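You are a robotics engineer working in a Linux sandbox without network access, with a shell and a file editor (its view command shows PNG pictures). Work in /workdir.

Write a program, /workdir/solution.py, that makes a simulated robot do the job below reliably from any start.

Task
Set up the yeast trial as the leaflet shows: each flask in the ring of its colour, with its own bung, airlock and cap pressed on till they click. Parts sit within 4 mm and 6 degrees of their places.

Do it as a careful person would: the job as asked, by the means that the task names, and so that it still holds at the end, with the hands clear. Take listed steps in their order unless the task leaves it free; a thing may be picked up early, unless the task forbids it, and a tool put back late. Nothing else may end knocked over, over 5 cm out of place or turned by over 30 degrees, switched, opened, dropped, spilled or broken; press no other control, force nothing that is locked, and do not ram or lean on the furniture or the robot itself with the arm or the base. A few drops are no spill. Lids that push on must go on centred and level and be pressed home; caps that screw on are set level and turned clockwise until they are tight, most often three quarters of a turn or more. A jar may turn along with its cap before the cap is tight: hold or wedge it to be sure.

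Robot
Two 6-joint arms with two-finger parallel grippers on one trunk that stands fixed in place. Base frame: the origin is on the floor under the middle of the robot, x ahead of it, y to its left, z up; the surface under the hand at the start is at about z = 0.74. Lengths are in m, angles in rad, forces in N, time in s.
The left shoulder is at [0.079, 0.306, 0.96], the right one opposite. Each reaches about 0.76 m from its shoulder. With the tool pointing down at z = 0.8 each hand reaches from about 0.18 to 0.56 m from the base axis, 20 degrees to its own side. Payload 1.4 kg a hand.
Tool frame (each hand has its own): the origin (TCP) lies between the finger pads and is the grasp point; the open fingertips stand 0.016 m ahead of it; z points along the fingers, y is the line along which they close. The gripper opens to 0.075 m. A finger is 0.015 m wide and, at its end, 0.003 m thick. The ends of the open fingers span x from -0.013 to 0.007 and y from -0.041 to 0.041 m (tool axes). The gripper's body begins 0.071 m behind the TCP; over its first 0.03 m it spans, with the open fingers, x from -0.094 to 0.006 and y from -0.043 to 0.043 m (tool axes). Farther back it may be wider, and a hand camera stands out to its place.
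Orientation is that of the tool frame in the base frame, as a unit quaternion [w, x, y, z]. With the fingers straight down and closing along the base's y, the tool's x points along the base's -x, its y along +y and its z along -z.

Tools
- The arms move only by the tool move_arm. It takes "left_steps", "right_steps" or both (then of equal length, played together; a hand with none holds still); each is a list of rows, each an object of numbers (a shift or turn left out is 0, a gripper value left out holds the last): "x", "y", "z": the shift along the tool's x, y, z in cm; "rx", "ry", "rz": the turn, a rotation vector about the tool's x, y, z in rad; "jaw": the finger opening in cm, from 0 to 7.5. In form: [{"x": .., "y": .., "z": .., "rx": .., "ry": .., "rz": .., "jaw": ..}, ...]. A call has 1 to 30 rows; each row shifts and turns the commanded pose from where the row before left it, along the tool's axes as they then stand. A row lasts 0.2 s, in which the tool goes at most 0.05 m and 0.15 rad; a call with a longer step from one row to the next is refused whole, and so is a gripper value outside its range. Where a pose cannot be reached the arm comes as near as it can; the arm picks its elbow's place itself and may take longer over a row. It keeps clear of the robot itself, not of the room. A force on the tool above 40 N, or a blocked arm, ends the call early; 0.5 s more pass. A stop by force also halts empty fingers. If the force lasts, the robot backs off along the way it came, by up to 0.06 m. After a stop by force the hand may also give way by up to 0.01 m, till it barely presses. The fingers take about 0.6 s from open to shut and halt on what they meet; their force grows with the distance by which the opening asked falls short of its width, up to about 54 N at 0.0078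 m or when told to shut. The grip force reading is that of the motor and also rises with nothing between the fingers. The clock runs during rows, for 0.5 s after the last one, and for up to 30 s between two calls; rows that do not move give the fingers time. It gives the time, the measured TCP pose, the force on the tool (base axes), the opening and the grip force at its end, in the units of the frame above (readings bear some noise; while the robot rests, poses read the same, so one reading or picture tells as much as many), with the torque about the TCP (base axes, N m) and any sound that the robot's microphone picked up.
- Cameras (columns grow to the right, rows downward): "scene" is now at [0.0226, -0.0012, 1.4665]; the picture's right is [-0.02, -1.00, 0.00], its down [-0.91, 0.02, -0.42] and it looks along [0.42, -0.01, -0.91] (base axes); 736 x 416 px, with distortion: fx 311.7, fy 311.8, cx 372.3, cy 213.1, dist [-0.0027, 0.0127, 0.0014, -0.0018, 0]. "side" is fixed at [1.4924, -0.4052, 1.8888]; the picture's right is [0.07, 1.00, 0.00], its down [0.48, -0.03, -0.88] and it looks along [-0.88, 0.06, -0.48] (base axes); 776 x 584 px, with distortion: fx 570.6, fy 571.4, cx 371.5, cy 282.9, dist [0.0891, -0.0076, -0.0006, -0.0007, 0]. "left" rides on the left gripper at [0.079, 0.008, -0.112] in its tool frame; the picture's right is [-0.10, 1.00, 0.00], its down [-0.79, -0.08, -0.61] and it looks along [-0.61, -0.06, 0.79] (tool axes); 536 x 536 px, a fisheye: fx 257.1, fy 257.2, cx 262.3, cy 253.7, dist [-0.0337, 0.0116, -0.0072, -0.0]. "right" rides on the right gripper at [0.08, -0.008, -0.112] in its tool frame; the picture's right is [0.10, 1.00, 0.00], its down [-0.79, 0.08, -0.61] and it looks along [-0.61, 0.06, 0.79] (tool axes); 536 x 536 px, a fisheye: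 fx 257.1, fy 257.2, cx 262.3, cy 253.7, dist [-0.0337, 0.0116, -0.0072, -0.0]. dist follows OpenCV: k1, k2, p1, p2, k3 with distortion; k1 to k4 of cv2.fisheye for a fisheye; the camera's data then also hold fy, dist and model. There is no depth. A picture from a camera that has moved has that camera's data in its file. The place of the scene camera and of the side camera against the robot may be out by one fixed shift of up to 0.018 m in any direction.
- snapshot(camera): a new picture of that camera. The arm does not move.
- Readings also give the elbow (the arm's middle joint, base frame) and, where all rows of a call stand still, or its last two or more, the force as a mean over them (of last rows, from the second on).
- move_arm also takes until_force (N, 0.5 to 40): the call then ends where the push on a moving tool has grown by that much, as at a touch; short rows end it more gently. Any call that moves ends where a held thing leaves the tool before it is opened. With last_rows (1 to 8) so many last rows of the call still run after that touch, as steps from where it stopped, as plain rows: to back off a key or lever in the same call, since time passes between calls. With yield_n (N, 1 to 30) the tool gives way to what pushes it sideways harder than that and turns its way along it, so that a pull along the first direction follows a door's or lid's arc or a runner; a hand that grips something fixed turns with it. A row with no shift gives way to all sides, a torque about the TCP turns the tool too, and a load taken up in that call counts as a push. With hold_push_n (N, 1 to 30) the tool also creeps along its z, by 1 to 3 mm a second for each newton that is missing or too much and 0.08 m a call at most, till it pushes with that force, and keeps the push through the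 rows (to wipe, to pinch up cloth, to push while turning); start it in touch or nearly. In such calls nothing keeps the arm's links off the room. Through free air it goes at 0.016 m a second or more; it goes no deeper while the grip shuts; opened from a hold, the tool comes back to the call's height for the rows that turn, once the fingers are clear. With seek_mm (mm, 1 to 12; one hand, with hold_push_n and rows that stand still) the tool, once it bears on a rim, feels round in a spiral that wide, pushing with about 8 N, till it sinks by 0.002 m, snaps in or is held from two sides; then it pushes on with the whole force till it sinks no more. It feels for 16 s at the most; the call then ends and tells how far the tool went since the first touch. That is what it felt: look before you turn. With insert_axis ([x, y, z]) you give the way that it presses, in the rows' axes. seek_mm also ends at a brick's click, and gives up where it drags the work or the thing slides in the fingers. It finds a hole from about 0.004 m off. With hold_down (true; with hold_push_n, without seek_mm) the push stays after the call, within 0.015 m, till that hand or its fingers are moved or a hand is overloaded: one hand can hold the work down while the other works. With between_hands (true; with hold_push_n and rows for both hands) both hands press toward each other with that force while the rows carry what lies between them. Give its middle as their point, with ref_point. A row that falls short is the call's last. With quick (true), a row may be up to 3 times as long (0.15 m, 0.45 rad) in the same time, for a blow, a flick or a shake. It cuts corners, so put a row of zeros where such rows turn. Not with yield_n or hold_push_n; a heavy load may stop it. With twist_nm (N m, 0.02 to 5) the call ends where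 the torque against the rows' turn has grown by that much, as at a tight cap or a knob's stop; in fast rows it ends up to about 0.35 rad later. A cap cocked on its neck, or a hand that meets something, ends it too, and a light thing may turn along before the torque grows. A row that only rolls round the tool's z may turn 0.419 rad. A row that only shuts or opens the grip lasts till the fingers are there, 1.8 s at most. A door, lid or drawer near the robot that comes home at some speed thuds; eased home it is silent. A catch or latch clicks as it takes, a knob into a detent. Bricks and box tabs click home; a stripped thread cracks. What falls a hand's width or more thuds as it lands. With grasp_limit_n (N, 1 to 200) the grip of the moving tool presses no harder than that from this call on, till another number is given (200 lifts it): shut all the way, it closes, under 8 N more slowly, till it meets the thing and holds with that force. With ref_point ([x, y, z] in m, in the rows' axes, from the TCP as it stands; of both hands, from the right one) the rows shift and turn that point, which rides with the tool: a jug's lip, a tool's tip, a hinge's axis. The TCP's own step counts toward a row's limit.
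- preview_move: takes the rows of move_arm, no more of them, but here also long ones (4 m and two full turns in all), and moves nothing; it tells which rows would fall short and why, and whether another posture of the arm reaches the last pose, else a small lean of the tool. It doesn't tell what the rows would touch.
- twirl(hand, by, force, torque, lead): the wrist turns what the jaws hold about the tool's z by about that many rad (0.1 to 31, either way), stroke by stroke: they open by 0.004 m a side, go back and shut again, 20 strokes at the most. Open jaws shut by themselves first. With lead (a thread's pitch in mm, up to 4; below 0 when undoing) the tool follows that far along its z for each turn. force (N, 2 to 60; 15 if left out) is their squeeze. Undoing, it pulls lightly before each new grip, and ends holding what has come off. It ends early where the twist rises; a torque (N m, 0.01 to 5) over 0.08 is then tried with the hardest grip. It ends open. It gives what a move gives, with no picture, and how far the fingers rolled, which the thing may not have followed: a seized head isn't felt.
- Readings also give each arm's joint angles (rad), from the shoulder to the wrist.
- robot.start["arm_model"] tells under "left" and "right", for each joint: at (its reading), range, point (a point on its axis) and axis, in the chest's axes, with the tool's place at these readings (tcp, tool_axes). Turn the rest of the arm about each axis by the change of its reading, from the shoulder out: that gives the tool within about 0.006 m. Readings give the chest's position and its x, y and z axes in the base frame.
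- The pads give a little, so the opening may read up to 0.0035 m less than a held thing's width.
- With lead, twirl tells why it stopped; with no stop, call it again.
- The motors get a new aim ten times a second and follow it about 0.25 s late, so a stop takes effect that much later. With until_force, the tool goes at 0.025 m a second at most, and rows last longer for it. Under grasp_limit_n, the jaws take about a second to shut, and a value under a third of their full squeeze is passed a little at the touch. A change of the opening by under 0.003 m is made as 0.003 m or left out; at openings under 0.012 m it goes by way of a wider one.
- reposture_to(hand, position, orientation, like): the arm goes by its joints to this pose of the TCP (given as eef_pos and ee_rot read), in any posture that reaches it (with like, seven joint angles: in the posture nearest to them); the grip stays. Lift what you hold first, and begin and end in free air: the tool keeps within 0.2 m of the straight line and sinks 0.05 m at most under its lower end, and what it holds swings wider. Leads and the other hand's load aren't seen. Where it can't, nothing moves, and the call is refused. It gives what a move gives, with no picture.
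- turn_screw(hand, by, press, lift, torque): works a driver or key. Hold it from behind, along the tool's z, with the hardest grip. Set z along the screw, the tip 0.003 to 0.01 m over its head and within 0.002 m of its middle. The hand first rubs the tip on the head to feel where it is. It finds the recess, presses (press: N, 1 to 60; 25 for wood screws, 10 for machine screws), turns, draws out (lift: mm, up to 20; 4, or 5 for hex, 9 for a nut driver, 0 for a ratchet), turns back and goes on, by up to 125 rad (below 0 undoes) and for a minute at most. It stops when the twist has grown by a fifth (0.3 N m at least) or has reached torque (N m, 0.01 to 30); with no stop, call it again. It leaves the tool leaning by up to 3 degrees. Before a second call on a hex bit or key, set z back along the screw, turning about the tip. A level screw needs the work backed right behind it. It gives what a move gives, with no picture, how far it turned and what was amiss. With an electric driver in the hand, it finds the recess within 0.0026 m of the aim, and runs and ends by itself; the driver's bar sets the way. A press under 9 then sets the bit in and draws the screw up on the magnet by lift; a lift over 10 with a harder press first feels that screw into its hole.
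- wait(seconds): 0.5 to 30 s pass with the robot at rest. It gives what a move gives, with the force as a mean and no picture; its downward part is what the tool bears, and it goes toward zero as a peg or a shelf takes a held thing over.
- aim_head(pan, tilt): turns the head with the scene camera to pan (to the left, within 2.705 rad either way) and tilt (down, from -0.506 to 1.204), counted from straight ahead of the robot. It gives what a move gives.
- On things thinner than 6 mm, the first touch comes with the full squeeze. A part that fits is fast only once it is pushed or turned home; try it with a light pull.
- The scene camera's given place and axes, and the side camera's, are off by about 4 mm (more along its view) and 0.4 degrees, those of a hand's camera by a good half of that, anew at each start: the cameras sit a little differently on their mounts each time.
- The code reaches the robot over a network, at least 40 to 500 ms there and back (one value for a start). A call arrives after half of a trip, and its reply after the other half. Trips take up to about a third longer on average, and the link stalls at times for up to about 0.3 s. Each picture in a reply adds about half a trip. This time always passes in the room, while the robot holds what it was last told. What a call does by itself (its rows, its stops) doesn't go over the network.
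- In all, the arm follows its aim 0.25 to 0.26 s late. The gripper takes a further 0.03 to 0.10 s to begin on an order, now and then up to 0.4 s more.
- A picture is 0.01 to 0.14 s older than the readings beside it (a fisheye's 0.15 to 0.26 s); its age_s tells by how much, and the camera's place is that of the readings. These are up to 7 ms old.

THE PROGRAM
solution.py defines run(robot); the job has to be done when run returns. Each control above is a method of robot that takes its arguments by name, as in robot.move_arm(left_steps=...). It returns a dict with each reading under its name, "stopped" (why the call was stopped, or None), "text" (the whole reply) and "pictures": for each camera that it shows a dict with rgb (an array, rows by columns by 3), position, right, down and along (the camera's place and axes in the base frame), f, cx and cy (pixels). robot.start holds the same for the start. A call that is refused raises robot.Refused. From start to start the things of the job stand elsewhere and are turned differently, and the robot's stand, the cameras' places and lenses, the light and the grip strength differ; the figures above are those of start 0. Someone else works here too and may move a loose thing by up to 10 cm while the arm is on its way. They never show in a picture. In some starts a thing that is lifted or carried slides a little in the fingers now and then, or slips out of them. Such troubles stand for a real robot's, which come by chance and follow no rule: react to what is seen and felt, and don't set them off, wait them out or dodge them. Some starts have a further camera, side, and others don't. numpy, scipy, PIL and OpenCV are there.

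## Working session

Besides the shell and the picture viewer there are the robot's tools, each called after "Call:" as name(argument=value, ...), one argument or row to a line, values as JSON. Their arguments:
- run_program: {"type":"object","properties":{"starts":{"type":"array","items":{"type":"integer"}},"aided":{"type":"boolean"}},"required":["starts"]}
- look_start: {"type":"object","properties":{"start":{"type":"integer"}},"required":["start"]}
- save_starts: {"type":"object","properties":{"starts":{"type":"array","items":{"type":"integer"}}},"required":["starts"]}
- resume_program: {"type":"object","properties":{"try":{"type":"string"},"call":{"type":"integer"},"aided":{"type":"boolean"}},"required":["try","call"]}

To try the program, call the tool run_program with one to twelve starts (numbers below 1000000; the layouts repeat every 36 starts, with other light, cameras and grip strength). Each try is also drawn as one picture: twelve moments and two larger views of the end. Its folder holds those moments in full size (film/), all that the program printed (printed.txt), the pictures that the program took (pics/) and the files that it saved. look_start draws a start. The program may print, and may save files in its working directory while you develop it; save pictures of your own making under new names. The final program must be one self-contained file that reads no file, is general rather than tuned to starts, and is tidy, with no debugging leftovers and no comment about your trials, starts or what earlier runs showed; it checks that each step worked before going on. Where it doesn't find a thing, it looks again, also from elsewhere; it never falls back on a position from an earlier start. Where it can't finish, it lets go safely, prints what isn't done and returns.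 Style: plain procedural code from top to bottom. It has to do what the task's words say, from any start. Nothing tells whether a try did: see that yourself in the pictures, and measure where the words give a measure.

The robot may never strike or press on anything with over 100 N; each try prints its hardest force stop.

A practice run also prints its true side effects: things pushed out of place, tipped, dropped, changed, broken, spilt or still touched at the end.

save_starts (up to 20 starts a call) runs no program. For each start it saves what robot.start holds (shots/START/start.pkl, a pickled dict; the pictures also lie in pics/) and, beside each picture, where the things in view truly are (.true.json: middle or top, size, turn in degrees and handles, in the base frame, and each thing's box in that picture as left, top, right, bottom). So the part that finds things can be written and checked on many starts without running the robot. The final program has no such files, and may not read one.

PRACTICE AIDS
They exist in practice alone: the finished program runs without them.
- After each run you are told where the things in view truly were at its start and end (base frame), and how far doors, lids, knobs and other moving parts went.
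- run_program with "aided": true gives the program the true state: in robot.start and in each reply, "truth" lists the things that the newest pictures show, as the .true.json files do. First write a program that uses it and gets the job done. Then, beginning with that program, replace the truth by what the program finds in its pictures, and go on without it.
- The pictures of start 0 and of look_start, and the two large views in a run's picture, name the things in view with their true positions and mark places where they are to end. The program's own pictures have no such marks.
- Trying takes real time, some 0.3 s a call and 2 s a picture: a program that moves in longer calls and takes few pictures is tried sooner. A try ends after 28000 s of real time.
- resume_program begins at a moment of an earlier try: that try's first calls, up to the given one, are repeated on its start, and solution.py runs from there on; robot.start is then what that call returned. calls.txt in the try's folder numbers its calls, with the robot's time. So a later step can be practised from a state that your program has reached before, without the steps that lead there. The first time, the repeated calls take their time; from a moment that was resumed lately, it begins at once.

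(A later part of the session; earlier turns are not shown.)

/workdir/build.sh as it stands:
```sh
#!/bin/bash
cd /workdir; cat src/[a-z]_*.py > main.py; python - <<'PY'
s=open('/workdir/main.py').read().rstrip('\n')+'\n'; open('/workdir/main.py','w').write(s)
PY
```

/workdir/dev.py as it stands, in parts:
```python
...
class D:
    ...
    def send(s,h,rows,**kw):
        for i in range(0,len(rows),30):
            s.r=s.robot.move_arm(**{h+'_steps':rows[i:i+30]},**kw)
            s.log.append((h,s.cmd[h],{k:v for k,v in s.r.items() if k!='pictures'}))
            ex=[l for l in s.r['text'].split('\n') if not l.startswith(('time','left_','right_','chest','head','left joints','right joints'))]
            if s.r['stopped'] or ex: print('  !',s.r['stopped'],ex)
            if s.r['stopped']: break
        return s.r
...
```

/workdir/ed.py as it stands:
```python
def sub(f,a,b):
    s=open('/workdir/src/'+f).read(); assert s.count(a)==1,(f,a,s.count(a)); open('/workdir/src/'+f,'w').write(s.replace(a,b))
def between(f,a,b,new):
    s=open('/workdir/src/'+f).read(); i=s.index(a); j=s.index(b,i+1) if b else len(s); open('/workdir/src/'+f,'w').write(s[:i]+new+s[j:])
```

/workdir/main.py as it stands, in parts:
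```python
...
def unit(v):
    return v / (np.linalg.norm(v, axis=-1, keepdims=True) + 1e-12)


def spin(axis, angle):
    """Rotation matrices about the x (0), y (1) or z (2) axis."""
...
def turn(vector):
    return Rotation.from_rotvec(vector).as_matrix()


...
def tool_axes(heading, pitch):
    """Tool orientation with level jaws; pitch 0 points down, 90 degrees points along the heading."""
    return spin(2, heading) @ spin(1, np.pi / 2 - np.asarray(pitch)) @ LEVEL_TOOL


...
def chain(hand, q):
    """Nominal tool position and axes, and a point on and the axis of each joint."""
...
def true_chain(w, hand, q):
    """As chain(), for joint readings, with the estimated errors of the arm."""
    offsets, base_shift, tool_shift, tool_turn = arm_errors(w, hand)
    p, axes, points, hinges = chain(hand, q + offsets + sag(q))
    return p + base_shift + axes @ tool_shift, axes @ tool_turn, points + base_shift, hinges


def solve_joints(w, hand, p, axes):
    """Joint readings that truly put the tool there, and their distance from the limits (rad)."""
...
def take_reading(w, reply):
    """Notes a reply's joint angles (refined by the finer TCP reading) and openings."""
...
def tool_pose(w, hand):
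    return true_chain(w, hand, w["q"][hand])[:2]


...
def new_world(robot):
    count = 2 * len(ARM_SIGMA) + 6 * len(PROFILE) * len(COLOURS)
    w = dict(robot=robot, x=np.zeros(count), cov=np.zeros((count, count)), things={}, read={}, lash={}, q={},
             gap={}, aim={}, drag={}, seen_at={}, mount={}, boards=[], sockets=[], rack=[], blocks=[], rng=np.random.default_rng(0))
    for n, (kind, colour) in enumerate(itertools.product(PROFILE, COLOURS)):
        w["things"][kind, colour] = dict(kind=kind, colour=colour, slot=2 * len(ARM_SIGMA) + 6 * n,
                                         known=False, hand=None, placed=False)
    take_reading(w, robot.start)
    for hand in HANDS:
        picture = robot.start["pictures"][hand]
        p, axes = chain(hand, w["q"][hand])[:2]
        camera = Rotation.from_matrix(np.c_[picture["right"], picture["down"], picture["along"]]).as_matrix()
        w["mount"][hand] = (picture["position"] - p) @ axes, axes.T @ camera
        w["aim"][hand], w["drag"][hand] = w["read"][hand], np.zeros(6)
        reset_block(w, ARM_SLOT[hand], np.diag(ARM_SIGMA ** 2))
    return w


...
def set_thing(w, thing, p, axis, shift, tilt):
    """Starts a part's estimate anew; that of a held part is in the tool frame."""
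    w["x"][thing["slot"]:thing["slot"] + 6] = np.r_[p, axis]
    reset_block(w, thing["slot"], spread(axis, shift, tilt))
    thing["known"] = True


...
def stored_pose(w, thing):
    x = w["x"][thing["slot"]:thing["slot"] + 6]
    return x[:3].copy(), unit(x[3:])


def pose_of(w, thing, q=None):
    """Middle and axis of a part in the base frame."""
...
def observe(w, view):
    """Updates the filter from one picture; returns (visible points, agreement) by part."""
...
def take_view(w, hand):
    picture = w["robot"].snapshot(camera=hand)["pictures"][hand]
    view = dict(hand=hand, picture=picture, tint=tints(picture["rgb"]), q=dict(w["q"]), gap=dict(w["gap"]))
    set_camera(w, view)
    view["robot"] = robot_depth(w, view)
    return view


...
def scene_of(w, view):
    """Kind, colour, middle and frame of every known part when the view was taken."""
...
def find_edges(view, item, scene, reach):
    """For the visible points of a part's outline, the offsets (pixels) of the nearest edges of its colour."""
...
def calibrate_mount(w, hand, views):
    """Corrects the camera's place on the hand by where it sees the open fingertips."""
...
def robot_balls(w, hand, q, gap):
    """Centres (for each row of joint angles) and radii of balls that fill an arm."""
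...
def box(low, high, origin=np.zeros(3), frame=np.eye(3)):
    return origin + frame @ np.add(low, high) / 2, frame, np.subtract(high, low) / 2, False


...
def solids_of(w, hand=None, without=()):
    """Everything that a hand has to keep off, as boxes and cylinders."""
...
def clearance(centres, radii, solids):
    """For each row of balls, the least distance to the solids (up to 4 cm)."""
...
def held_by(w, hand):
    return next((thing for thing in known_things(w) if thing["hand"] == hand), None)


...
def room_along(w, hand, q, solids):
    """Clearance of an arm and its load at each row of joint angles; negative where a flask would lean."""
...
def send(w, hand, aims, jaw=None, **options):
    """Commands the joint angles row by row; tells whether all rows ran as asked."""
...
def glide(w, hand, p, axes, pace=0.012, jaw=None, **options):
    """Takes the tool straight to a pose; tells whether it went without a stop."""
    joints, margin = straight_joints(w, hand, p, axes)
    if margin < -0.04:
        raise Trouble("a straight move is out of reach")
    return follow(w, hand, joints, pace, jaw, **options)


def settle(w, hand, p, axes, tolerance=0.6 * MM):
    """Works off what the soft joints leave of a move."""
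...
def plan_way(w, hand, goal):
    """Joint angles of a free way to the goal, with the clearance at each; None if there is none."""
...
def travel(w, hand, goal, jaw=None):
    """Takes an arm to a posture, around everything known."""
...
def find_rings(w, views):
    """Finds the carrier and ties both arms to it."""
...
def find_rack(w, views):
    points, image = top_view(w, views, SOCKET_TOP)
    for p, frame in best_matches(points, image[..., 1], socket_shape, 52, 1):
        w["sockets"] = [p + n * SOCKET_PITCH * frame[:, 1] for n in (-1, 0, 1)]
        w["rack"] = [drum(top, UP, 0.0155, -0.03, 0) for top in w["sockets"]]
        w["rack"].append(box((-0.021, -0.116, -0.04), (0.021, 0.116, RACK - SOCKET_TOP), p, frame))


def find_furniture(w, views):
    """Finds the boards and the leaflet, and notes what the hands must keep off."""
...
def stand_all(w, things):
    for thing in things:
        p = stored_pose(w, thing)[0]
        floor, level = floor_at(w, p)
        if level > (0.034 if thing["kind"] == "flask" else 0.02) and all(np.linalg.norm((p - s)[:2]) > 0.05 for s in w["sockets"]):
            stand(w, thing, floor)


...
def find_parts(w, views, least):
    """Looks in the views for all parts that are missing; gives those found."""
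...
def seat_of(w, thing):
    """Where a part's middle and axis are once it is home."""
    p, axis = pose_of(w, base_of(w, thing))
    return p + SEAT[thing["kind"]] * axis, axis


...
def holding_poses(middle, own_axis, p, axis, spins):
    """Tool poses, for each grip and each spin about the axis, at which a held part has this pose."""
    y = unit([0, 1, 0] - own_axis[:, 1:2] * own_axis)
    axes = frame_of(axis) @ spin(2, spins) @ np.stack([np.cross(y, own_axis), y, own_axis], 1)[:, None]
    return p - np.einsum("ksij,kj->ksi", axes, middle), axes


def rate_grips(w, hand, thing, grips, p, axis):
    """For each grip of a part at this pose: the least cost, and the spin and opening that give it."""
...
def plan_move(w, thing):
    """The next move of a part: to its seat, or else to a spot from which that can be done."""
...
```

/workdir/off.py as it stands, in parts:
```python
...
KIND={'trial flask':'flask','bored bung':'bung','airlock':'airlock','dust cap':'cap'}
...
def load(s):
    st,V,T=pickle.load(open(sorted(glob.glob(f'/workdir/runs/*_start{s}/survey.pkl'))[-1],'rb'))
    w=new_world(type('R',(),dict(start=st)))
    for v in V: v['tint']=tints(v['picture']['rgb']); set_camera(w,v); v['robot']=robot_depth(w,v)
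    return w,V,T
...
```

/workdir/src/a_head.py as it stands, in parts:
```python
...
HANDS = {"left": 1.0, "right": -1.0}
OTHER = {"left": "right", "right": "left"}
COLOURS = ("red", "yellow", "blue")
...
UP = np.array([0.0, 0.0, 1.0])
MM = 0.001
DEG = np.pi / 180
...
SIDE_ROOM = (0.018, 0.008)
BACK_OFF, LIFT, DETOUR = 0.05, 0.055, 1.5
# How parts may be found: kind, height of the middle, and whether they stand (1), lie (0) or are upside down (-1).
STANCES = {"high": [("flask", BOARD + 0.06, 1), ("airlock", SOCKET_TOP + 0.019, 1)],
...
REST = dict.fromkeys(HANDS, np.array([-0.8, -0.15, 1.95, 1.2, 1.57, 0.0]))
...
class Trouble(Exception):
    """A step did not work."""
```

View /workdir/start0/pics/000_scene.png

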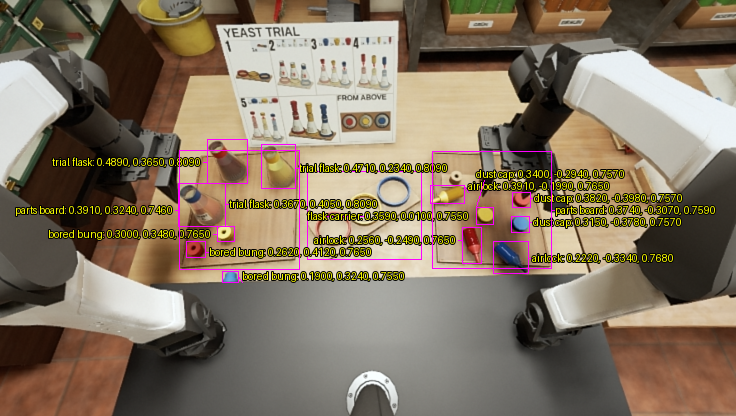

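```bash
cd /workdir && cat > src/h_look.py <<'EOF'
# ---------------------------------------------------------------- looking

def look(w, hand):
    """Takes a picture with an arm at rest and updates the filter from it."""
    take_reading(w, w["robot"].wait(seconds=0.5))
    view = take_view(w, hand)
    view["fits"] = observe(w, view)
    return view


def rest(w, hand):
    if np.abs(w["q"][hand] - REST[hand]).max() > 0.05:
        travel(w, hand, REST[hand], OPEN)


def survey_posture(w, hand, x, y, heading, pitch):
    """Joint angles for a survey pose, raised over whatever stands there; None if there is no room."""
    side = HANDS[hand]
    p = np.array([x, y * side, SURVEY_HEIGHT]) + np.arange(0, 0.1, 0.015)[:, None] * UP
    q, margin = solve_joints(w, hand, p, np.tile(tool_axes(heading * side * DEG, pitch * DEG), (len(p), 1, 1)))
    return next(iter(q[(margin > 0.02) & (room_along(w, hand, q, solids_of(w, hand)) > 0.025)]), None)


def tour(w, stops):
    """Pictures from the survey poses (hand, pose), one arm after the other."""
    views = []
    for hand in HANDS:
        for pose in [pose for name, pose in stops if name == hand]:
            rest(w, OTHER[hand])
            q = survey_posture(w, hand, *pose)
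            if q is not None:
                travel(w, hand, q, OPEN)
                views.append(take_view(w, hand))
    return views


def search_views(w, views):
    """Finds the missing parts in the views, the clearest first."""
    found = []
    for least in (0.62, 0.5, 0.4):
        new = find_parts(w, views, least)
        for view in views if new else []:
            observe(w, view)
        found += new
    return found


def survey(w):
    """Calibrates both arms and finds the furniture and the parts."""
    w["blocks"] = [box((-1, -1, 0), (1, 1, 0.9))]
    views = tour(w, list(itertools.product(HANDS, SURVEY)))
    for hand in HANDS:
        rest(w, hand)
        calibrate_mount(w, hand, [view for view in views if view["hand"] == hand])
    if not find_rings(w, views):
        raise Trouble("the rings were not found")
    find_rack(w, views)
    found = search_views(w, views)
    find_furniture(w, views)
    stand_all(w, [thing for thing in found if thing["kind"] != "airlock"])
    for view in views:
        observe(w, view)


def watching_postures(w, hand, target, across):
    """Postures from which a free hand sees a point, best first; across is the other camera's line of sight."""
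    position, camera = w["mount"][hand]
    azimuth, rise, distance, roll = [v.ravel() for v in np.meshgrid(
        np.arange(0, 360, 15) * DEG, np.array([8, 18, 28, 40]) * DEG, [0.21, 0.25, 0.3], np.array([-90, -45, 0, 45, 90]) * DEG)]
    axes = tool_axes(azimuth, np.pi / 2 - rise) @ spin(2, roll)
    line = axes[..., 2]
    axes = axes @ spin(1, 8 * DEG)
    p = target - distance[:, None] * line - axes @ position
    q, margin = solve_joints(w, hand, p, axes)
    parallel = (unit(line[:, :2]) @ unit(across[:2])) ** 2
    cost = 2 * parallel + 5 * distance + 0.6 * rise + 0.05 / np.maximum(margin, 0.01) + 0.1 * np.abs(q - w["q"][hand]).max(1)
    usable = np.flatnonzero(margin > 0.05)
    solids = solids_of(w, hand)
    usable = usable[room_along(w, hand, q[usable], solids) > 0.025]
    sight = target - (np.linspace(0.035, 0.2, 12)[:, None, None] * line[usable]).swapaxes(0, 1)
    holder, radii = robot_balls(w, OTHER[hand], w["q"][OTHER[hand]][None], w["gap"][OTHER[hand]])
    blocked = np.min(np.linalg.norm(sight[:, :, None] - holder[0], axis=-1) - radii, (1, 2))
    blocked = np.minimum(blocked, clearance(sight, np.zeros(12), solids_of(w, None, [held_by(w, OTHER[hand])])) + 0.005)
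    return q[usable[np.argsort(cost[usable] + 1.5 * np.exp(-np.maximum(blocked, -0.005) / 0.01))]]


def watch(w, hand, target):
    """Brings a free hand's camera to see a point from the side of the other's view; tells whether it could."""
    holder, axes = tool_pose(w, OTHER[hand])
    for q in watching_postures(w, hand, target, target - holder - axes @ w["mount"][OTHER[hand]][0])[:20:5]:
        if plan_way(w, hand, q):
            travel(w, hand, q, OPEN)
            return True
    return False


EOF
cat > src/i_act.py <<'EOF'
# ---------------------------------------------------------------- handling

def grip_pose(w, move):
    tool, axes = holding_poses(*move["grip"][:2], *pose_of(w, move["thing"]), np.array([move["spin"]]))
    return tool[0, 0], axes[0, 0]


def attach(w, hand, thing):
    """From here on the part rides with the hand, centred between the pads."""
    p, axis = pose_of(w, thing)
    tool, axes = tool_pose(w, hand)
    set_thing(w, thing, (p - tool) @ axes * [1, 0, 1], unit(axis @ axes * [1, 0, 1]), np.array([1.5, 0.8, 1.5]) * MM, 2 * DEG)
    thing["hand"], thing["placed"] = hand, False


def detach(w, thing, shift, tilt):
    p, axis = pose_of(w, thing)
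    thing["hand"] = None
    set_thing(w, thing, p, axis, shift, tilt)


def set_jaw(w, hand, gap, **options):
    return send(w, hand, np.tile(w["aim"][hand], (3, 1)), gap, **options)


def pick(w, move):
    hand, thing = move["hand"], move["thing"]
    rest(w, OTHER[hand])
    tool, axes = grip_pose(w, move)
    travel(w, hand, solve_joints(w, hand, tool - BACK_OFF * axes[:, 2], axes)[0], move["gap"])
    for back in (0.025, 0):
        look(w, hand)
        tool, axes = grip_pose(w, move)
        glide(w, hand, tool - back * axes[:, 2], axes, 0.008)
    look(w, hand)
    settle(w, hand, *grip_pose(w, move))
    set_jaw(w, hand, 0.0, grasp_limit_n=SQUEEZE[thing["kind"]])
    look(w, hand) if 0 else take_reading(w, w["robot"].wait(seconds=0.8))
    attach(w, hand, thing)
    tool, axes = tool_pose(w, hand)
    glide(w, hand, tool + LIFT * UP, axes, 0.01)
    return look(w, hand)


def held_grip(w, thing):
    middle, axis = stored_pose(w, thing)
    return [middle[None], axis[None], np.zeros(1)]


def carrying_pose(w, thing, p, axis):
    """The tool pose nearest to the present one at which the held part has this pose."""
    now_p, now_axis = pose_of(w, thing)
    tool, axes = tool_pose(w, thing["hand"])
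    swing = turn(np.cross(now_axis, axis))
    return p + swing @ (tool - now_p), swing @ axes


def hover(w, thing, goal):
    hand, grip = thing["hand"], held_grip(w, thing)
    cost, spins, gaps = rate_grips(w, hand, thing, grip, *goal)
    if not np.isfinite(cost[0]):
        raise Trouble("the grip does not reach")
    tool, axes = holding_poses(*grip[:2], *goal, spins)
    travel(w, hand, solve_joints(w, hand, tool[0, 0] + LIFT * UP, axes[0, 0])[0])
    return gaps[0]
EOF
python - <<'EOF'
import sys; sys.path.insert(0,'/workdir')
from ed import *
sub('a_head.py','BACK_OFF, LIFT, DETOUR = 0.05, 0.055, 1.5\n','''SQUEEZE = dict(flask=200, bung=200, airlock=200, cap=200)
OPEN, BACK_OFF, LIFT, DETOUR = 0.075, 0.05, 0.055, 1.5
# Tool poses for pictures from above: x, y to the arm's own side, heading and pitch in degrees.
SURVEY = [(0.25, 0.47, 35, 0), (0.33, 0.42, 0, 0), (0.44, 0.44, 10, 22), (0.45, 0.25, -10, 25), (0.38, 0.26, 30, 5),
          (0.26, 0.28, -15, 0), (0.25, 0.12, -60, 0), (0.36, 0.06, -15, 8), (0.44, 0.06, -25, 28)]
SURVEY_HEIGHT = 0.96
''')
EOF
cat > devlib.py <<'EOF'
"dev wrapper: logs calls, truth and views; checkpoints"
import sys,pickle,os,time,traceback; sys.path.insert(0,'/workdir')
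import numpy as np, main
from main import *
from off import truth_of,KIND
np.set_printoptions(precision=2,suppress=True,linewidth=200)
LOG=open('log.txt','a',buffering=1)
def log(*a): print(*a,file=LOG)
class Rob:
    def __init__(s,robot,n=0): s.r=robot; s.start=robot.start; s.Refused=robot.Refused; s.n=n; s.truth={}; s.calls=[]; s.w=None
    def __getattr__(s,name):
        def f(**kw):
            r=getattr(s.r,name)(**kw); s.n+=1
            ex=[l for l in r['text'].split('\n') if l.strip() and not l.startswith(('time','left_','right_','chest','head','left joints','right joints','elbow'))]
            if name!='snapshot' and (ex or r.get('stopped')): log(f'  #{s.n} {name}',r.get('stopped'),ex)
            if r.get('truth'): s.last=r['truth']
            s.calls.append((s.n,name,kw,{k:v for k,v in r.items() if k not in('pictures','truth')},None if s.w is None else {h:s.w['aim'][h].copy() for h in HANDS}))
            return r
        return f
def tr(w,thing):
    "truth entry nearest to the estimate"
    T=[t for t in getattr(w['robot'],'last',[]) if KIND.get(t['name'])==thing['kind']]; p=pose_of(w,thing)[0]
    return min(T,key=lambda t:np.linalg.norm(t['centre']-p),default=None)
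def save(w,tag):
    r=w['robot']; pickle.dump((w|dict(robot=None),r.n),open(f'ck_{tag}.pkl','wb')); log('CK',tag,r.n)
def restore(robot,path):
    w,n=pickle.load(open('/workdir/runs/'+path,'rb')); w['robot']=Rob(robot,n); w['robot'].w=w; return w
VIEWS=[]
_observe=main.observe
def overlay(w,view,tag=''):
    im=cv2.resize(np.ascontiguousarray(view['picture']['rgb'][:,:,::-1]),None,fx=2,fy=2,interpolation=cv2.INTER_CUBIC); sc=scene_of(w,view)
    for k,(n,a) in view.get('fits',{}).items():
        e=find_edges(view,sc[k],sc.values(),2) if k in sc else None
        if e:
            for u,o,g in zip(e['pixels'],e['offset'],e['found']): cv2.circle(im,tuple((u*2+.5).round().astype(int).tolist()),1,(0,255,0) if g and abs(o)<1.2 else (255,0,255) if g else (0,0,0),-1)
    cv2.putText(im,tag,(5,30),0,1,(255,255,255),2); return im
_look=main.look
def look(w,hand):
    v=_look(w,hand); n=w['robot'].n
    cv2.imwrite(f'v{n:03d}.jpg',overlay(w,v,f'{n} {hand}'),[1,88])
    log(f'  look#{n} {hand[0]}',' '.join(f"{k[0][0]}{k[1][0]}{c}/{a:.2f}" for k,(c,a) in v['fits'].items() if c>=25)); return v
main.look=look
def force(w,h):
    r=w['reply']; return np.array(r.get(h+'_mean force',r[h+'_wrist_force']))
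EOF
cat > solution.py <<'EOF'
import sys; sys.path.insert(0,'/workdir')
from devlib import *
def run(robot):
    r=Rob(robot); w=new_world(r); r.w=w
    survey(w); save(w,'survey')
    t=max([w['things']['flask',c] for c in COLOURS],key=lambda t:seat_of(w,t)[0][0])
    m=plan_move(w,t); h=m['hand']; log(t['colour'],h,m['cost'],m['grip'],m['goal'])
    pick(w,m); log('gap',w['gap'],w['reply'][h+'_finger_force'],stored_pose(w,t)[0]*1000,stored_pose(w,t)[1],tr(w,t)); save(w,'picked')
    gap=hover(w,t,seat_of(w,t)); look(w,h); log(stored_pose(w,t)[0]*1000,stored_pose(w,t)[1],tr(w,t))
    p,a=seat_of(w,t); glide(w,h,*carrying_pose(w,t,p+.025*UP,a),.008)
    log('watch',watch(w,OTHER[h],p-.03*UP)); look(w,OTHER[h]); look(w,h); log(stored_pose(w,t)[0]*1000,stored_pose(w,t)[1],tr(w,t))
    p,a=seat_of(w,t); settle(w,h,*carrying_pose(w,t,p+.02*UP,a)); look(w,OTHER[h]); log('miss',(pose_of(w,t)[0]-seat_of(w,t)[0])*1000,pose_of(w,t)[1],tr(w,t)); save(w,'hover')
    for dz in (.008,.003,0,-.003,-.006):
        p,a=seat_of(w,t); glide(w,h,*carrying_pose(w,t,p+dz*UP,a),.004); look(w,OTHER[h]); log('dz',dz,(pose_of(w,t)[0]-seat_of(w,t)[0])*1000,force(w,h),tr(w,t))
    set_jaw(w,h,gap); detach(w,t,MM,DEG); tool,axes=tool_pose(w,h); glide(w,h,tool-BACK_OFF*axes[:,2],axes); look(w,h); look(w,OTHER[h]); log('end',(pose_of(w,t)[0]-seat_of(w,t)[0])*1000,pose_of(w,t)[1],tr(w,t))
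    pickle.dump(r.calls,open('calls.pkl','wb'))
EOF
./build.sh && python -c "import main"
```

```text
(no output)
```

Call:
run_program(
  starts=[2],
  aided=true,
)

```text
start 2: the program ran to its end; ended at 136 s after 89 calls; force stops 0; side effects: none; picture: runs/009_start2/film.png
truly, at the start (base frame, m): flask carrier middle [0.521, 0.106, 0.755], turned -169.0 degrees; trial flask middle [0.614, 0.518, 0.809], turned 172.0 degrees; trial flask middle [0.576, 0.406, 0.809], turned -50.0 degrees; trial flask middle [0.522, 0.549, 0.809], turned -88.0 degrees; bored bung middle [0.368, 0.445, 0.756], turned -117.0 degrees; airlock middle [0.611, -0.037, 0.757], turned 160.0 degrees; dust cap middle [0.507, -0.209, 0.757], turned -11.0 degrees; bored bung middle [0.455, 0.512, 0.765], turned -6.0 degrees; airlock middle [0.461, 0.007, 0.756], turned -123.0 degrees; dust cap middle [0.418, -0.196, 0.757], turned -17.0 degrees; bored bung middle [0.447, 0.379, 0.765], turned 167.0 degrees; airlock middle [0.535, -0.353, 0.756], turned -42.0 degrees; dust cap middle [0.652, -0.191, 0.757], turned 26.0 degrees; parts board middle [0.547, -0.192, 0.759], turned -93.0 degrees; parts board middle [0.545, 0.467, 0.746], turned -88.0 degrees
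truly, at the end (base frame, m): flask carrier middle [0.521, 0.106, 0.755], turned -169.0 degrees; trial flask middle [0.613, 0.12, 0.814], turned 143.0 degrees; trial flask middle [0.576, 0.406, 0.809], turned -50.0 degrees; trial flask middle [0.522, 0.549, 0.809], turned -88.0 degrees; bored bung middle [0.368, 0.445, 0.756], turned -117.0 degrees; airlock middle [0.611, -0.037, 0.757], turned 160.0 degrees; dust cap middle [0.507, -0.209, 0.757], turned -11.0 degrees; bored bung middle [0.455, 0.512, 0.765], turned -6.0 degrees; airlock middle [0.461, 0.007, 0.756], turned -123.0 degrees; dust cap middle [0.418, -0.196, 0.757], turned -17.0 degrees; bored bung middle [0.447, 0.379, 0.765], turned 167.0 degrees; airlock middle [0.535, -0.353, 0.756], turned -42.0 degrees; dust cap middle [0.652, -0.191, 0.757], turned 26.0 degrees; parts board middle [0.547, -0.192, 0.759], turned -93.0 degrees; leaflet middle [0.854, 0.039, 0.873], turned -82.0 degrees; parts board middle [0.545, 0.467, 0.746], turned -88.0 degrees
```

```bash
cd /workdir/runs/009_start2 && cut -c1-330 log.txt; ls; cat > /workdir/vs.py <<'EOF'
import sys,cv2,numpy as np
d=sys.argv[1]; ims=[cv2.imread(f'/workdir/runs/{d}/v{int(n):03d}.jpg') for n in sys.argv[2:]]
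ims=[cv2.resize(i[150:950,136:936],(640,640),interpolation=cv2.INTER_AREA) if len(ims)>1 else i for i in ims]; c=min(len(ims),3 if len(ims)!=4 else 2)
while len(ims)%c: ims.append(np.zeros_like(ims[0]))
cv2.imwrite('/workdir/view/s.png',np.vstack([np.hstack(ims[i:i+c]) for i in range(0,len(ims),c)]))
EOF
```

```text
CK survey 39
red left 0.3072105872905123 [array([[0.03, 0.  , 0.04]]), array([[-0.71,  0.  , -0.71]]), array([0.])] None
  look#42 l fr60/0.97 fy62/0.90 fb82/0.95
  look#45 l fr68/0.99 fy72/0.90 fb94/0.88
  look#48 l fr80/0.97 fy80/0.93 fb102/0.92
  look#53 l fr48/1.00 fy68/0.93 fb84/0.74
gap {'left': 0.0344, 'right': 0.075} 55.3 [27.85 -0.11 36.88] [-0.71  0.   -0.7 ] {'name': 'trial flask', 'centre': [0.602, 0.513, 0.839], 'size': [0.072, 0.072, 0.12], 'yaw': 172.0, 'tilt': 4, 'foot_top_z': [0.775, 0.902]}
CK picked 53
  look#56 l rr124/0.87 ry56/0.71 fr48/1.00 ar80/0.82 cb25/0.88
[27.77 -0.08 36.99] [-0.71  0.   -0.7 ] {'name': 'trial flask', 'centre': [0.607, 0.121, 0.87], 'size': [0.072, 0.072, 0.12], 'yaw': 142.0, 'tilt': 1, 'foot_top_z': [0.809, 0.93]}
watch True
  look#60 r rr108/0.69 ry156/0.63 rb74/0.46 fr29/0.97 bb34/0.94 ar61/0.77
  look#62 l rr106/0.77 ry75/0.72 fr49/1.00 ar88/0.78
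[27.72 -0.02 37.39] [-0.72  0.   -0.69] {'name': 'trial flask', 'centre': [0.61, 0.12, 0.839], 'size': [0.072, 0.072, 0.12], 'yaw': 142.0, 'tilt': 1, 'foot_top_z': [0.779, 0.9]}
  look#68 r rr98/0.49 ry156/0.64 rb74/0.47 fr29/0.90 ar60/0.78
miss [ 0.95  0.13 20.27] [-0. -0.  1.] {'name': 'trial flask', 'centre': [0.611, 0.12, 0.834], 'size': [0.072, 0.072, 0.12], 'yaw': 143.0, 'tilt': 1, 'foot_top_z': [0.773, 0.895]}
CK hover 68
  look#71 r rr72/0.61 ry156/0.65 rb74/0.45 fr26/0.88 ar59/0.81
dz 0.008 [-0.69  0.13 10.62] [ 0.09 -0.04 -1.63] {'name': 'trial flask', 'centre': [0.61, 0.12, 0.824], 'size': [0.072, 0.072, 0.12], 'yaw': 142.0, 'tilt': 1, 'foot_top_z': [0.764, 0.885]}
  look#74 r rr74/0.61 ry156/0.62 rb74/0.47 fr27/0.96 ar59/0.85
dz 0.003 [-0.99 -0.51  2.24] [-1.41  0.39 -1.67] {'name': 'trial flask', 'centre': [0.61, 0.12, 0.816], 'size': [0.072, 0.072, 0.12], 'yaw': 142.0, 'tilt': 1, 'foot_top_z': [0.756, 0.877]}
  look#77 r rr75/0.63 ry156/0.62 rb74/0.46 fr27/0.96 ar59/0.90
dz 0 [-0.35 -0.16  0.39] [-2.94  1.15 -2.06] {'name': 'trial flask', 'centre': [0.61, 0.12, 0.814], 'size': [0.072, 0.072, 0.12], 'yaw': 143.0, 'tilt': 1, 'foot_top_z': [0.754, 0.875]}
  look#80 r rr75/0.68 ry156/0.63 rb74/0.45 fr26/1.00 ar59/0.88
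dz -0.003 [ 0.77 -0.67  0.28] [-2.93  0.85 -0.84] {'name': 'trial flask', 'centre': [0.612, 0.12, 0.814], 'size': [0.072, 0.072, 0.12], 'yaw': 143.0, 'tilt': 1, 'foot_top_z': [0.754, 0.875]}
  look#83 r rr75/0.71 ry156/0.62 rb74/0.41 fr26/1.00 ar59/0.90
dz -0.006 [ 1.76 -1.3   0.31] [-2.44  0.97  1.05] {'name': 'trial flask', 'centre': [0.613, 0.119, 0.815], 'size': [0.072, 0.072, 0.12], 'yaw': 143.0, 'tilt': 1, 'foot_top_z': [0.754, 0.876]}
  look#87 l rr111/0.76 ry88/0.65 fr62/0.92 ar80/0.89
  look#89 r rr75/0.75 ry156/0.60 rb74/0.45 fr54/1.00 bb34/0.88 ar59/0.93
end [ 3.81 -0.91 -0.1 ] [-0.01  0.01  1.  ] {'name': 'trial flask', 'centre': [0.613, 0.12, 0.814], 'size': [0.072, 0.072, 0.12], 'yaw': 143.0, 'tilt': 0, 'foot_top_z': [0.754, 0.874]}
calls.pkl
calls.txt
ck_hover.pkl
ck_picked.pkl
ck_survey.pkl
film
film.png
log.txt
pics
printed.txt
solution.py
v042.jpg
v045.jpg
v048.jpg
v053.jpg
v056.jpg
v060.jpg
v062.jpg
v068.jpg
v071.jpg
v074.jpg
v077.jpg
v080.jpg
v083.jpg
v087.jpg
v089.jpg
```

```bash
cd /workdir && python vs.py 009_start2 48 53 56 60 71 89
```

```text
(no output)
```

View /workdir/view/s.png

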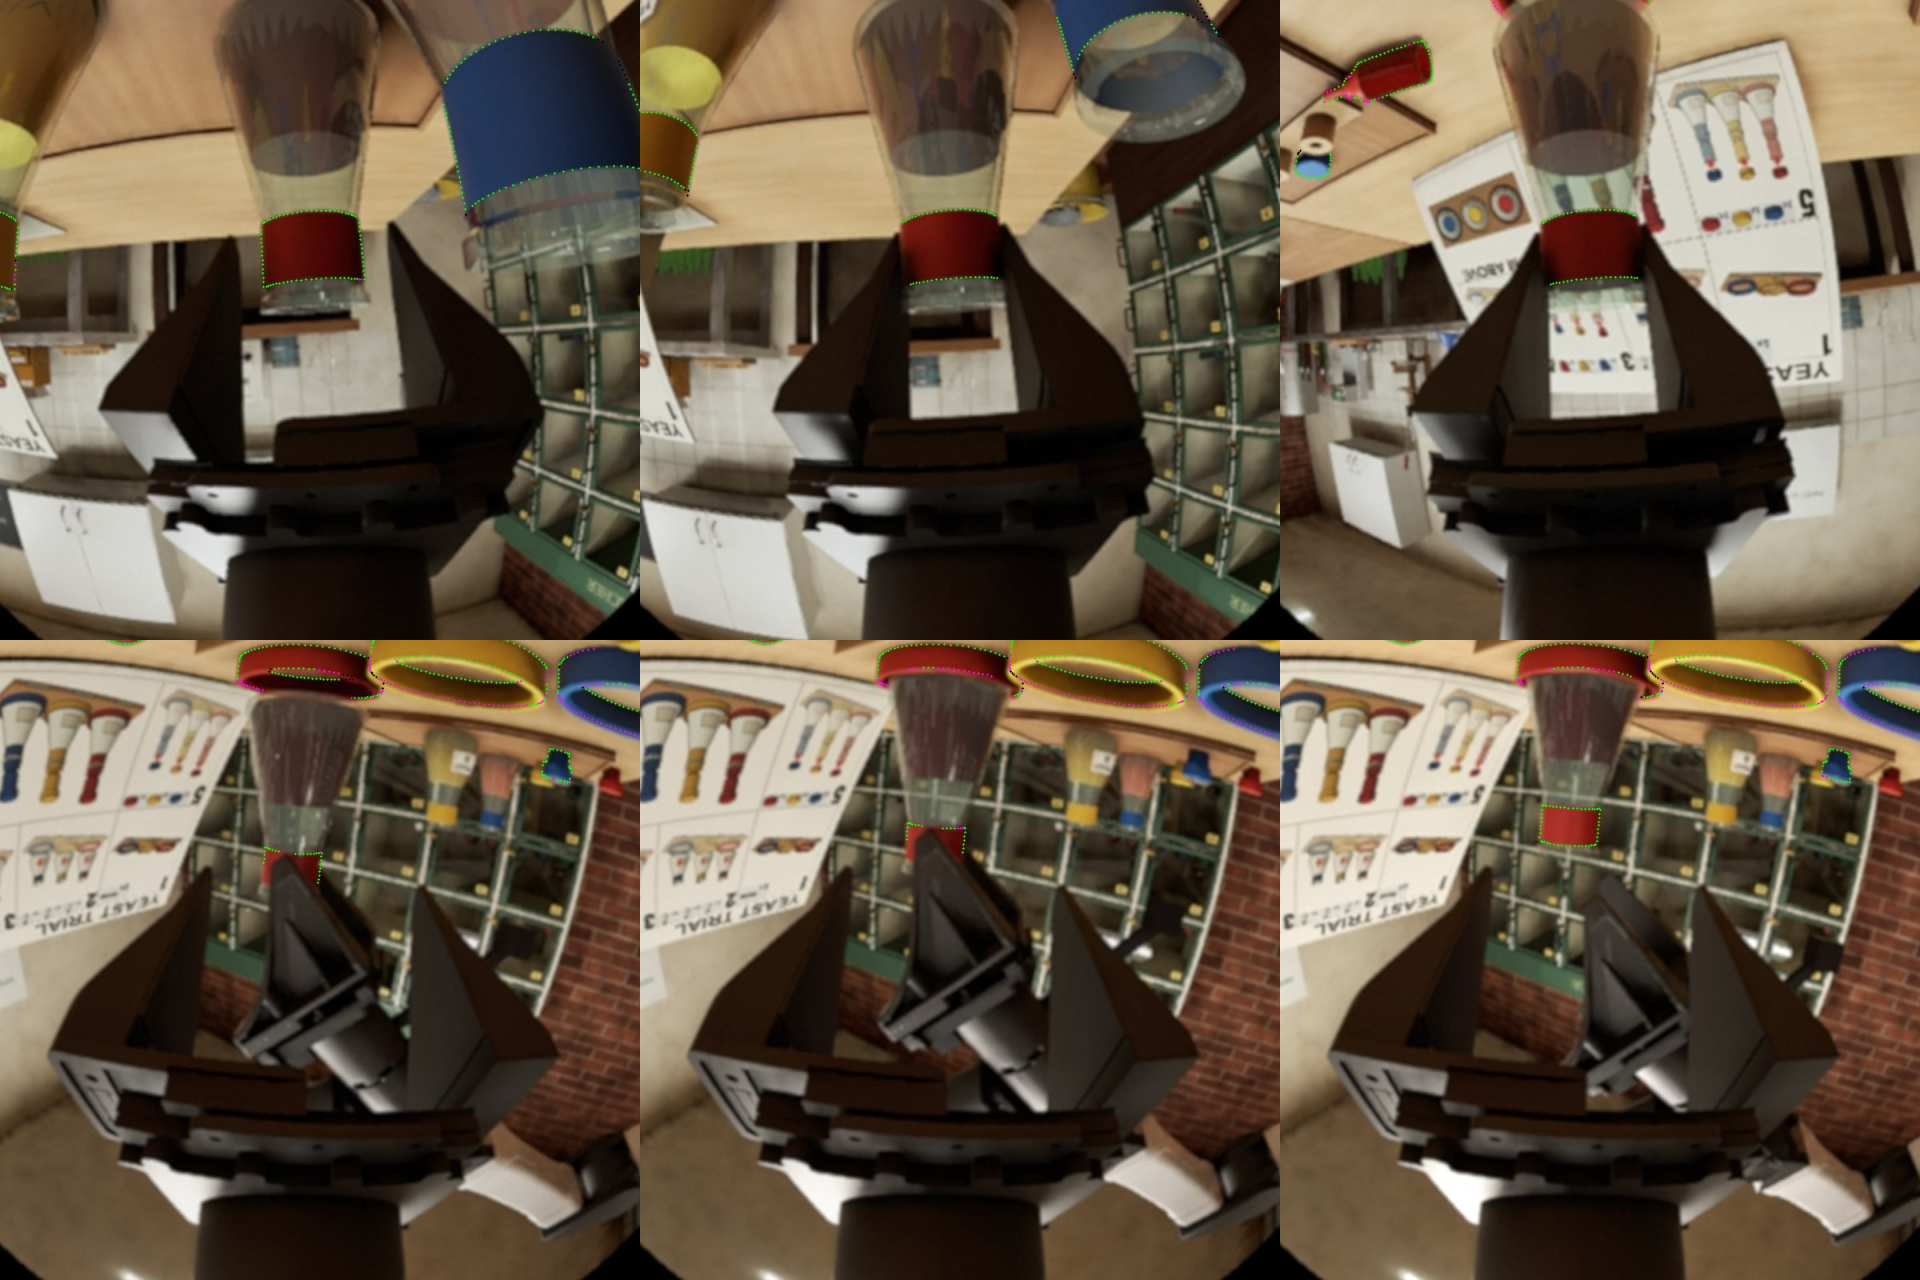

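```bash
cd /workdir && cat > t5.py <<'EOF'
from off import *
C=pickle.load(open(f'runs/{sys.argv[1]}/calls.pkl','rb')); h=sys.argv[2]
np.set_printoptions(precision=2,suppress=True,linewidth=200)
for n,name,kw,r,aim in C:
    if name=='wait' and n>int(sys.argv[3]):
        q=np.array(r[h+'_joint angles'])[[0,1,3,4,5,6]]; p,A,P,H=chain(h,q); F=np.array(r[h+'_mean force']); T=np.array(r[h+'_torque'])
        tau=np.cross(H,p-P)@F+H@T; print(n,'F',F,'T',T,'tau',tau,'d',(aim[h]-q)/DEG)
print(C[-2][3]['text'])
EOF
OPENBLAS_NUM_THREADS=1 python t5.py 009_start2 left 40
```

```text
41 F [-3.38 -1.65  0.09] T [0.   0.08 0.03] tau [ 0.09  0.28  1.08  0.81 -0.04  0.05] d [ 0.18  0.47 -0.36 -0.15 -0.07 -0.13]
44 F [-2.55 -0.87 -0.03] T [ 0.01 -0.03 -0.03] tau [-0.05  0.22  0.73  0.51 -0.03 -0.01] d [ 0.19  0.5  -0.52  0.03  0.3   0.22]
47 F [-2.05 -0.26  0.4 ] T [-0.01  0.04  0.  ] tau [-0.3   0.02  0.45  0.38  0.06 -0.  ] d [ 0.2   0.78 -1.1   0.68  0.26  0.25]
50 F [-0.01  0.42  0.53] T [-0.05 -0.02 -0.04] tau [-0.19 -0.32 -0.24 -0.1  -0.01 -0.01] d [ 0.08  0.44 -0.3  -0.01 -0.03  0.25]
52 F [-0.09  0.09 -3.71] T [ 0.01 -0.02 -0.03] tau [-0.04  2.07  1.36  0.44  0.07 -0.04] d [ 0.08 -1.58 -1.29 -1.32 -0.14  0.25]
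55 F [ 0.41  0.33 -2.09] T [-0.01  0.01 -0.05] tau [-0.2   1.15  0.74  0.24  0.04 -0.05] d [ 0.09 -0.64 -0.81 -2.18  0.15  0.05]
59 F [ 0.42 -0.04 -1.46] T [-0.03  0.03 -0.01] tau [-0.04  0.8   0.46  0.14 -0.01  0.01] d [ 0.06 -0.76  0.03 -3.27  0.11 -0.18]
61 F [ 0.21  0.13 -1.45] T [-0.01  0.05 -0.02] tau [-0.09  0.84  0.55  0.22  0.01 -0.01] d [ 0.06 -0.88  0.03 -3.27  0.11 -0.18]
67 F [ 1.22 -0.38 -2.92] T [0.01 0.02 0.  ] tau [-0.01  1.54  0.78  0.19  0.02 -0.01] d [-0.03 -1.35 -1.17 -1.98  0.08  0.1 ]
70 F [ 0.09 -0.04 -1.63] T [0.   0.05 0.03] tau [-0.02  0.94  0.64  0.26  0.02  0.03] d [-0.03 -0.43 -1.01 -2.27 -0.11  0.24]
73 F [-1.41  0.39 -1.67] T [ 0.02  0.05 -0.01] tau [ 0.05  1.12  1.11  0.58 -0.01 -0.01] d [-0.05 -0.3  -1.15 -1.88 -0.1   0.07]
76 F [-2.94  1.15 -2.06] T [-0.06  0.06 -0.01] tau [-0.09  1.49  1.74  0.96 -0.03  0.04] d [-0.13 -0.34 -1.26 -2.17 -0.03 -0.18]
79 F [-2.93  0.85 -0.84] T [ 0.04  0.13 -0.02] tau [ 0.08  0.9   1.35  0.86 -0.04 -0.01] d [-0.17 -0.07 -1.04 -2.36 -0.26 -0.02]
82 F [-2.44  0.97  1.05] T [0.1  0.2  0.02] tau [-0.12 -0.1   0.6   0.59  0.05 -0.01] d [-0.13  0.38 -0.77 -2.31 -0.19 -0.16]
86 F [ 2.08 -0.97 -0.44] T [-0.04 -0.07 -0.02] tau [ 0.18  0.02 -0.55 -0.44 -0.06  0.01] d [-0.16 -0.33 -0.05  0.22 -0.2  -0.13]
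88 F [ 1.99 -0.88 -0.45] T [ 0.03 -0.04  0.04] tau [ 0.08  0.09 -0.46 -0.37  0.03  0.  ] d [-0.16 -0.33 -0.05  0.22 -0.2  -0.13]
time: 136.2
left_eef_pos: [0.5831, 0.1304, 0.9024]
left_ee_rot: [0.412, 0.133, 0.898, -0.085]
left_wrist_force: [1.7, -0.7, -0.1]
left_mean force: [1.99, -0.88, -0.45]
left_torque: [0.03, -0.04, 0.04]
left_opening: 0.0546
left_finger_force: 0.1
left_joint angles: [0.3, 0.56, 0.0, 1.625, 0.089, 1.534, 0.024]
left_elbow: [0.2132, 0.2532, 1.1841]
right_eef_pos: [0.5382, 0.0283, 0.8813]
right_ee_rot: [0.549, -0.41, 0.669, 0.288]
right_wrist_force: [-1.7, -0.2, 1.0]
right_mean force: [-1.01, -0.72, 0.76]
right_torque: [-0.05, 0.02, -0.04]
right_opening: 0.075
right_finger_force: 0.0
right_joint angles: [0.464, 0.717, 0.0, 1.868, -0.738, 1.019, -0.213]
right_elbow: [0.2329, -0.213, 1.159]
chest position: [0.0, 0.0, 0.96]
chest axes: [[1.0, 0.0, 0.0], [0.0, 1.0, 0.0], [0.0, 0.0, 1.0]]
```

```bash
cd /workdir && cat > solution.py <<'EOF'
import sys; sys.path.insert(0,'/workdir')
from devlib import *
K=np.array([80,80,80,10,10,10.])
def run(robot):
    w=restore(robot,'009_start2/ck_survey.pkl'); r=w['robot']; h='left'
    c=pose_of(w,w['things']['ring','yellow'])[0]
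    for hd,pt in ((-30,15),(-25,50),(10,35)):
        A=tool_axes(hd*DEG,pt*DEG); p=c*[1,1,0]+PLATE*UP-A@[.005,0,.016]
        travel(w,h,solve_joints(w,h,p+.06*UP,A)[0],0.0); look(w,h); glide(w,h,p+.005*UP,A,.006); glide(w,h,p-.003*UP,A,.003)
        q0=w['q'][h].copy(); a0=w['aim'][h].copy(); tip=tool_pose(w,h)[0]+A@[.005,0,.016]; _,_,P,H=true_chain(w,h,q0); J=np.cross(H,tip-P); log('pose',hd,pt,'lever',J[:,2]*1000); last=a0
        for F in (0,4,8,14,20,26,14,0):
            a=a0+J@(-F*UP)/K; send(w,h,np.linspace(last,a,5)[1:]); last=a; look(w,h)
            t,R=tool_pose(w,h); log(F,'F',force(w,h),'T',np.array(w['reply'][h+'_torque']),'d',(w['aim'][h]-w['q'][h])/DEG,'dq',(w['q'][h]-q0)/DEG,'tip',(t+R@[.005,0,.016]-tip)*1000)
        glide(w,h,p+.06*UP,A)
    pickle.dump(r.calls,open('calls.pkl','wb'))
EOF
```

```text
(no output)
```

Call:
resume_program(
  try="009_start2",
  call=39,
)

```text
start 2: the program crashed; ended at 109 s after 48 calls; force stops 0; side effects: none; picture: runs/010_start2/film.png
truly, at the start (base frame, m): flask carrier middle [0.521, 0.106, 0.755], turned -169.0 degrees; trial flask middle [0.614, 0.518, 0.809], turned 172.0 degrees; trial flask middle [0.576, 0.406, 0.809], turned -50.0 degrees; trial flask middle [0.522, 0.549, 0.809], turned -88.0 degrees; bored bung middle [0.368, 0.445, 0.756], turned -117.0 degrees; airlock middle [0.611, -0.037, 0.757], turned 160.0 degrees; dust cap middle [0.507, -0.209, 0.757], turned -11.0 degrees; bored bung middle [0.455, 0.512, 0.765], turned -6.0 degrees; airlock middle [0.461, 0.007, 0.756], turned -123.0 degrees; dust cap middle [0.418, -0.196, 0.757], turned -17.0 degrees; bored bung middle [0.447, 0.379, 0.765], turned 167.0 degrees; airlock middle [0.535, -0.353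, 0.756], turned -42.0 degrees; dust cap middle [0.652, -0.191, 0.757], turned 26.0 degrees; parts board middle [0.547, -0.192, 0.759], turned -93.0 degrees; parts board middle [0.545, 0.467, 0.746], turned -88.0 degrees
truly, at the end (base frame, m): flask carrier middle [0.521, 0.106, 0.755], turned -169.0 degrees; trial flask middle [0.614, 0.518, 0.809], turned 172.0 degrees; trial flask middle [0.576, 0.406, 0.809], turned -50.0 degrees; trial flask middle [0.522, 0.549, 0.809], turned -88.0 degrees; bored bung middle [0.368, 0.445, 0.756], turned -117.0 degrees; airlock middle [0.611, -0.037, 0.757], turned 160.0 degrees; dust cap middle [0.507, -0.209, 0.757], turned -11.0 degrees; bored bung middle [0.455, 0.512, 0.765], turned -6.0 degrees; airlock middle [0.461, 0.007, 0.756], turned -123.0 degrees; dust cap middle [0.418, -0.196, 0.757], turned -17.0 degrees; bored bung middle [0.447, 0.379, 0.765], turned 167.0 degrees; airlock middle [0.535, -0.353, 0.756], turned -42.0 degrees; dust cap middle [0.652, -0.191, 0.757], turned 26.0 degrees; parts board middle [0.547, -0.192, 0.759], turned -93.0 degrees; leaflet middle [0.854, 0.039, 0.873], turned -82.0 degrees; parts board middle [0.545, 0.467, 0.746], turned -88.0 degrees
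Traceback (most recent call last):
  File "solution.py", line 12, in run
    a=a0+J@(-F*UP)/K; send(w,h,np.linspace(last,a,5)[1:]); last=a; look(w,h)
                      ~~~~^^^^^^^^^^^^^^^^^^^^^^^^^^^^^^^
  File "/workdir/main.py", line 721, in send
    reply = w["robot"].move_arm(**{hand + "_steps": rows}, **options)
  File "/workdir/devlib.py", line 13, in f
    r=getattr(s.r,name)(**kw); s.n+=1
Refused: row 1 steps farther than a row can; nothing moved
```

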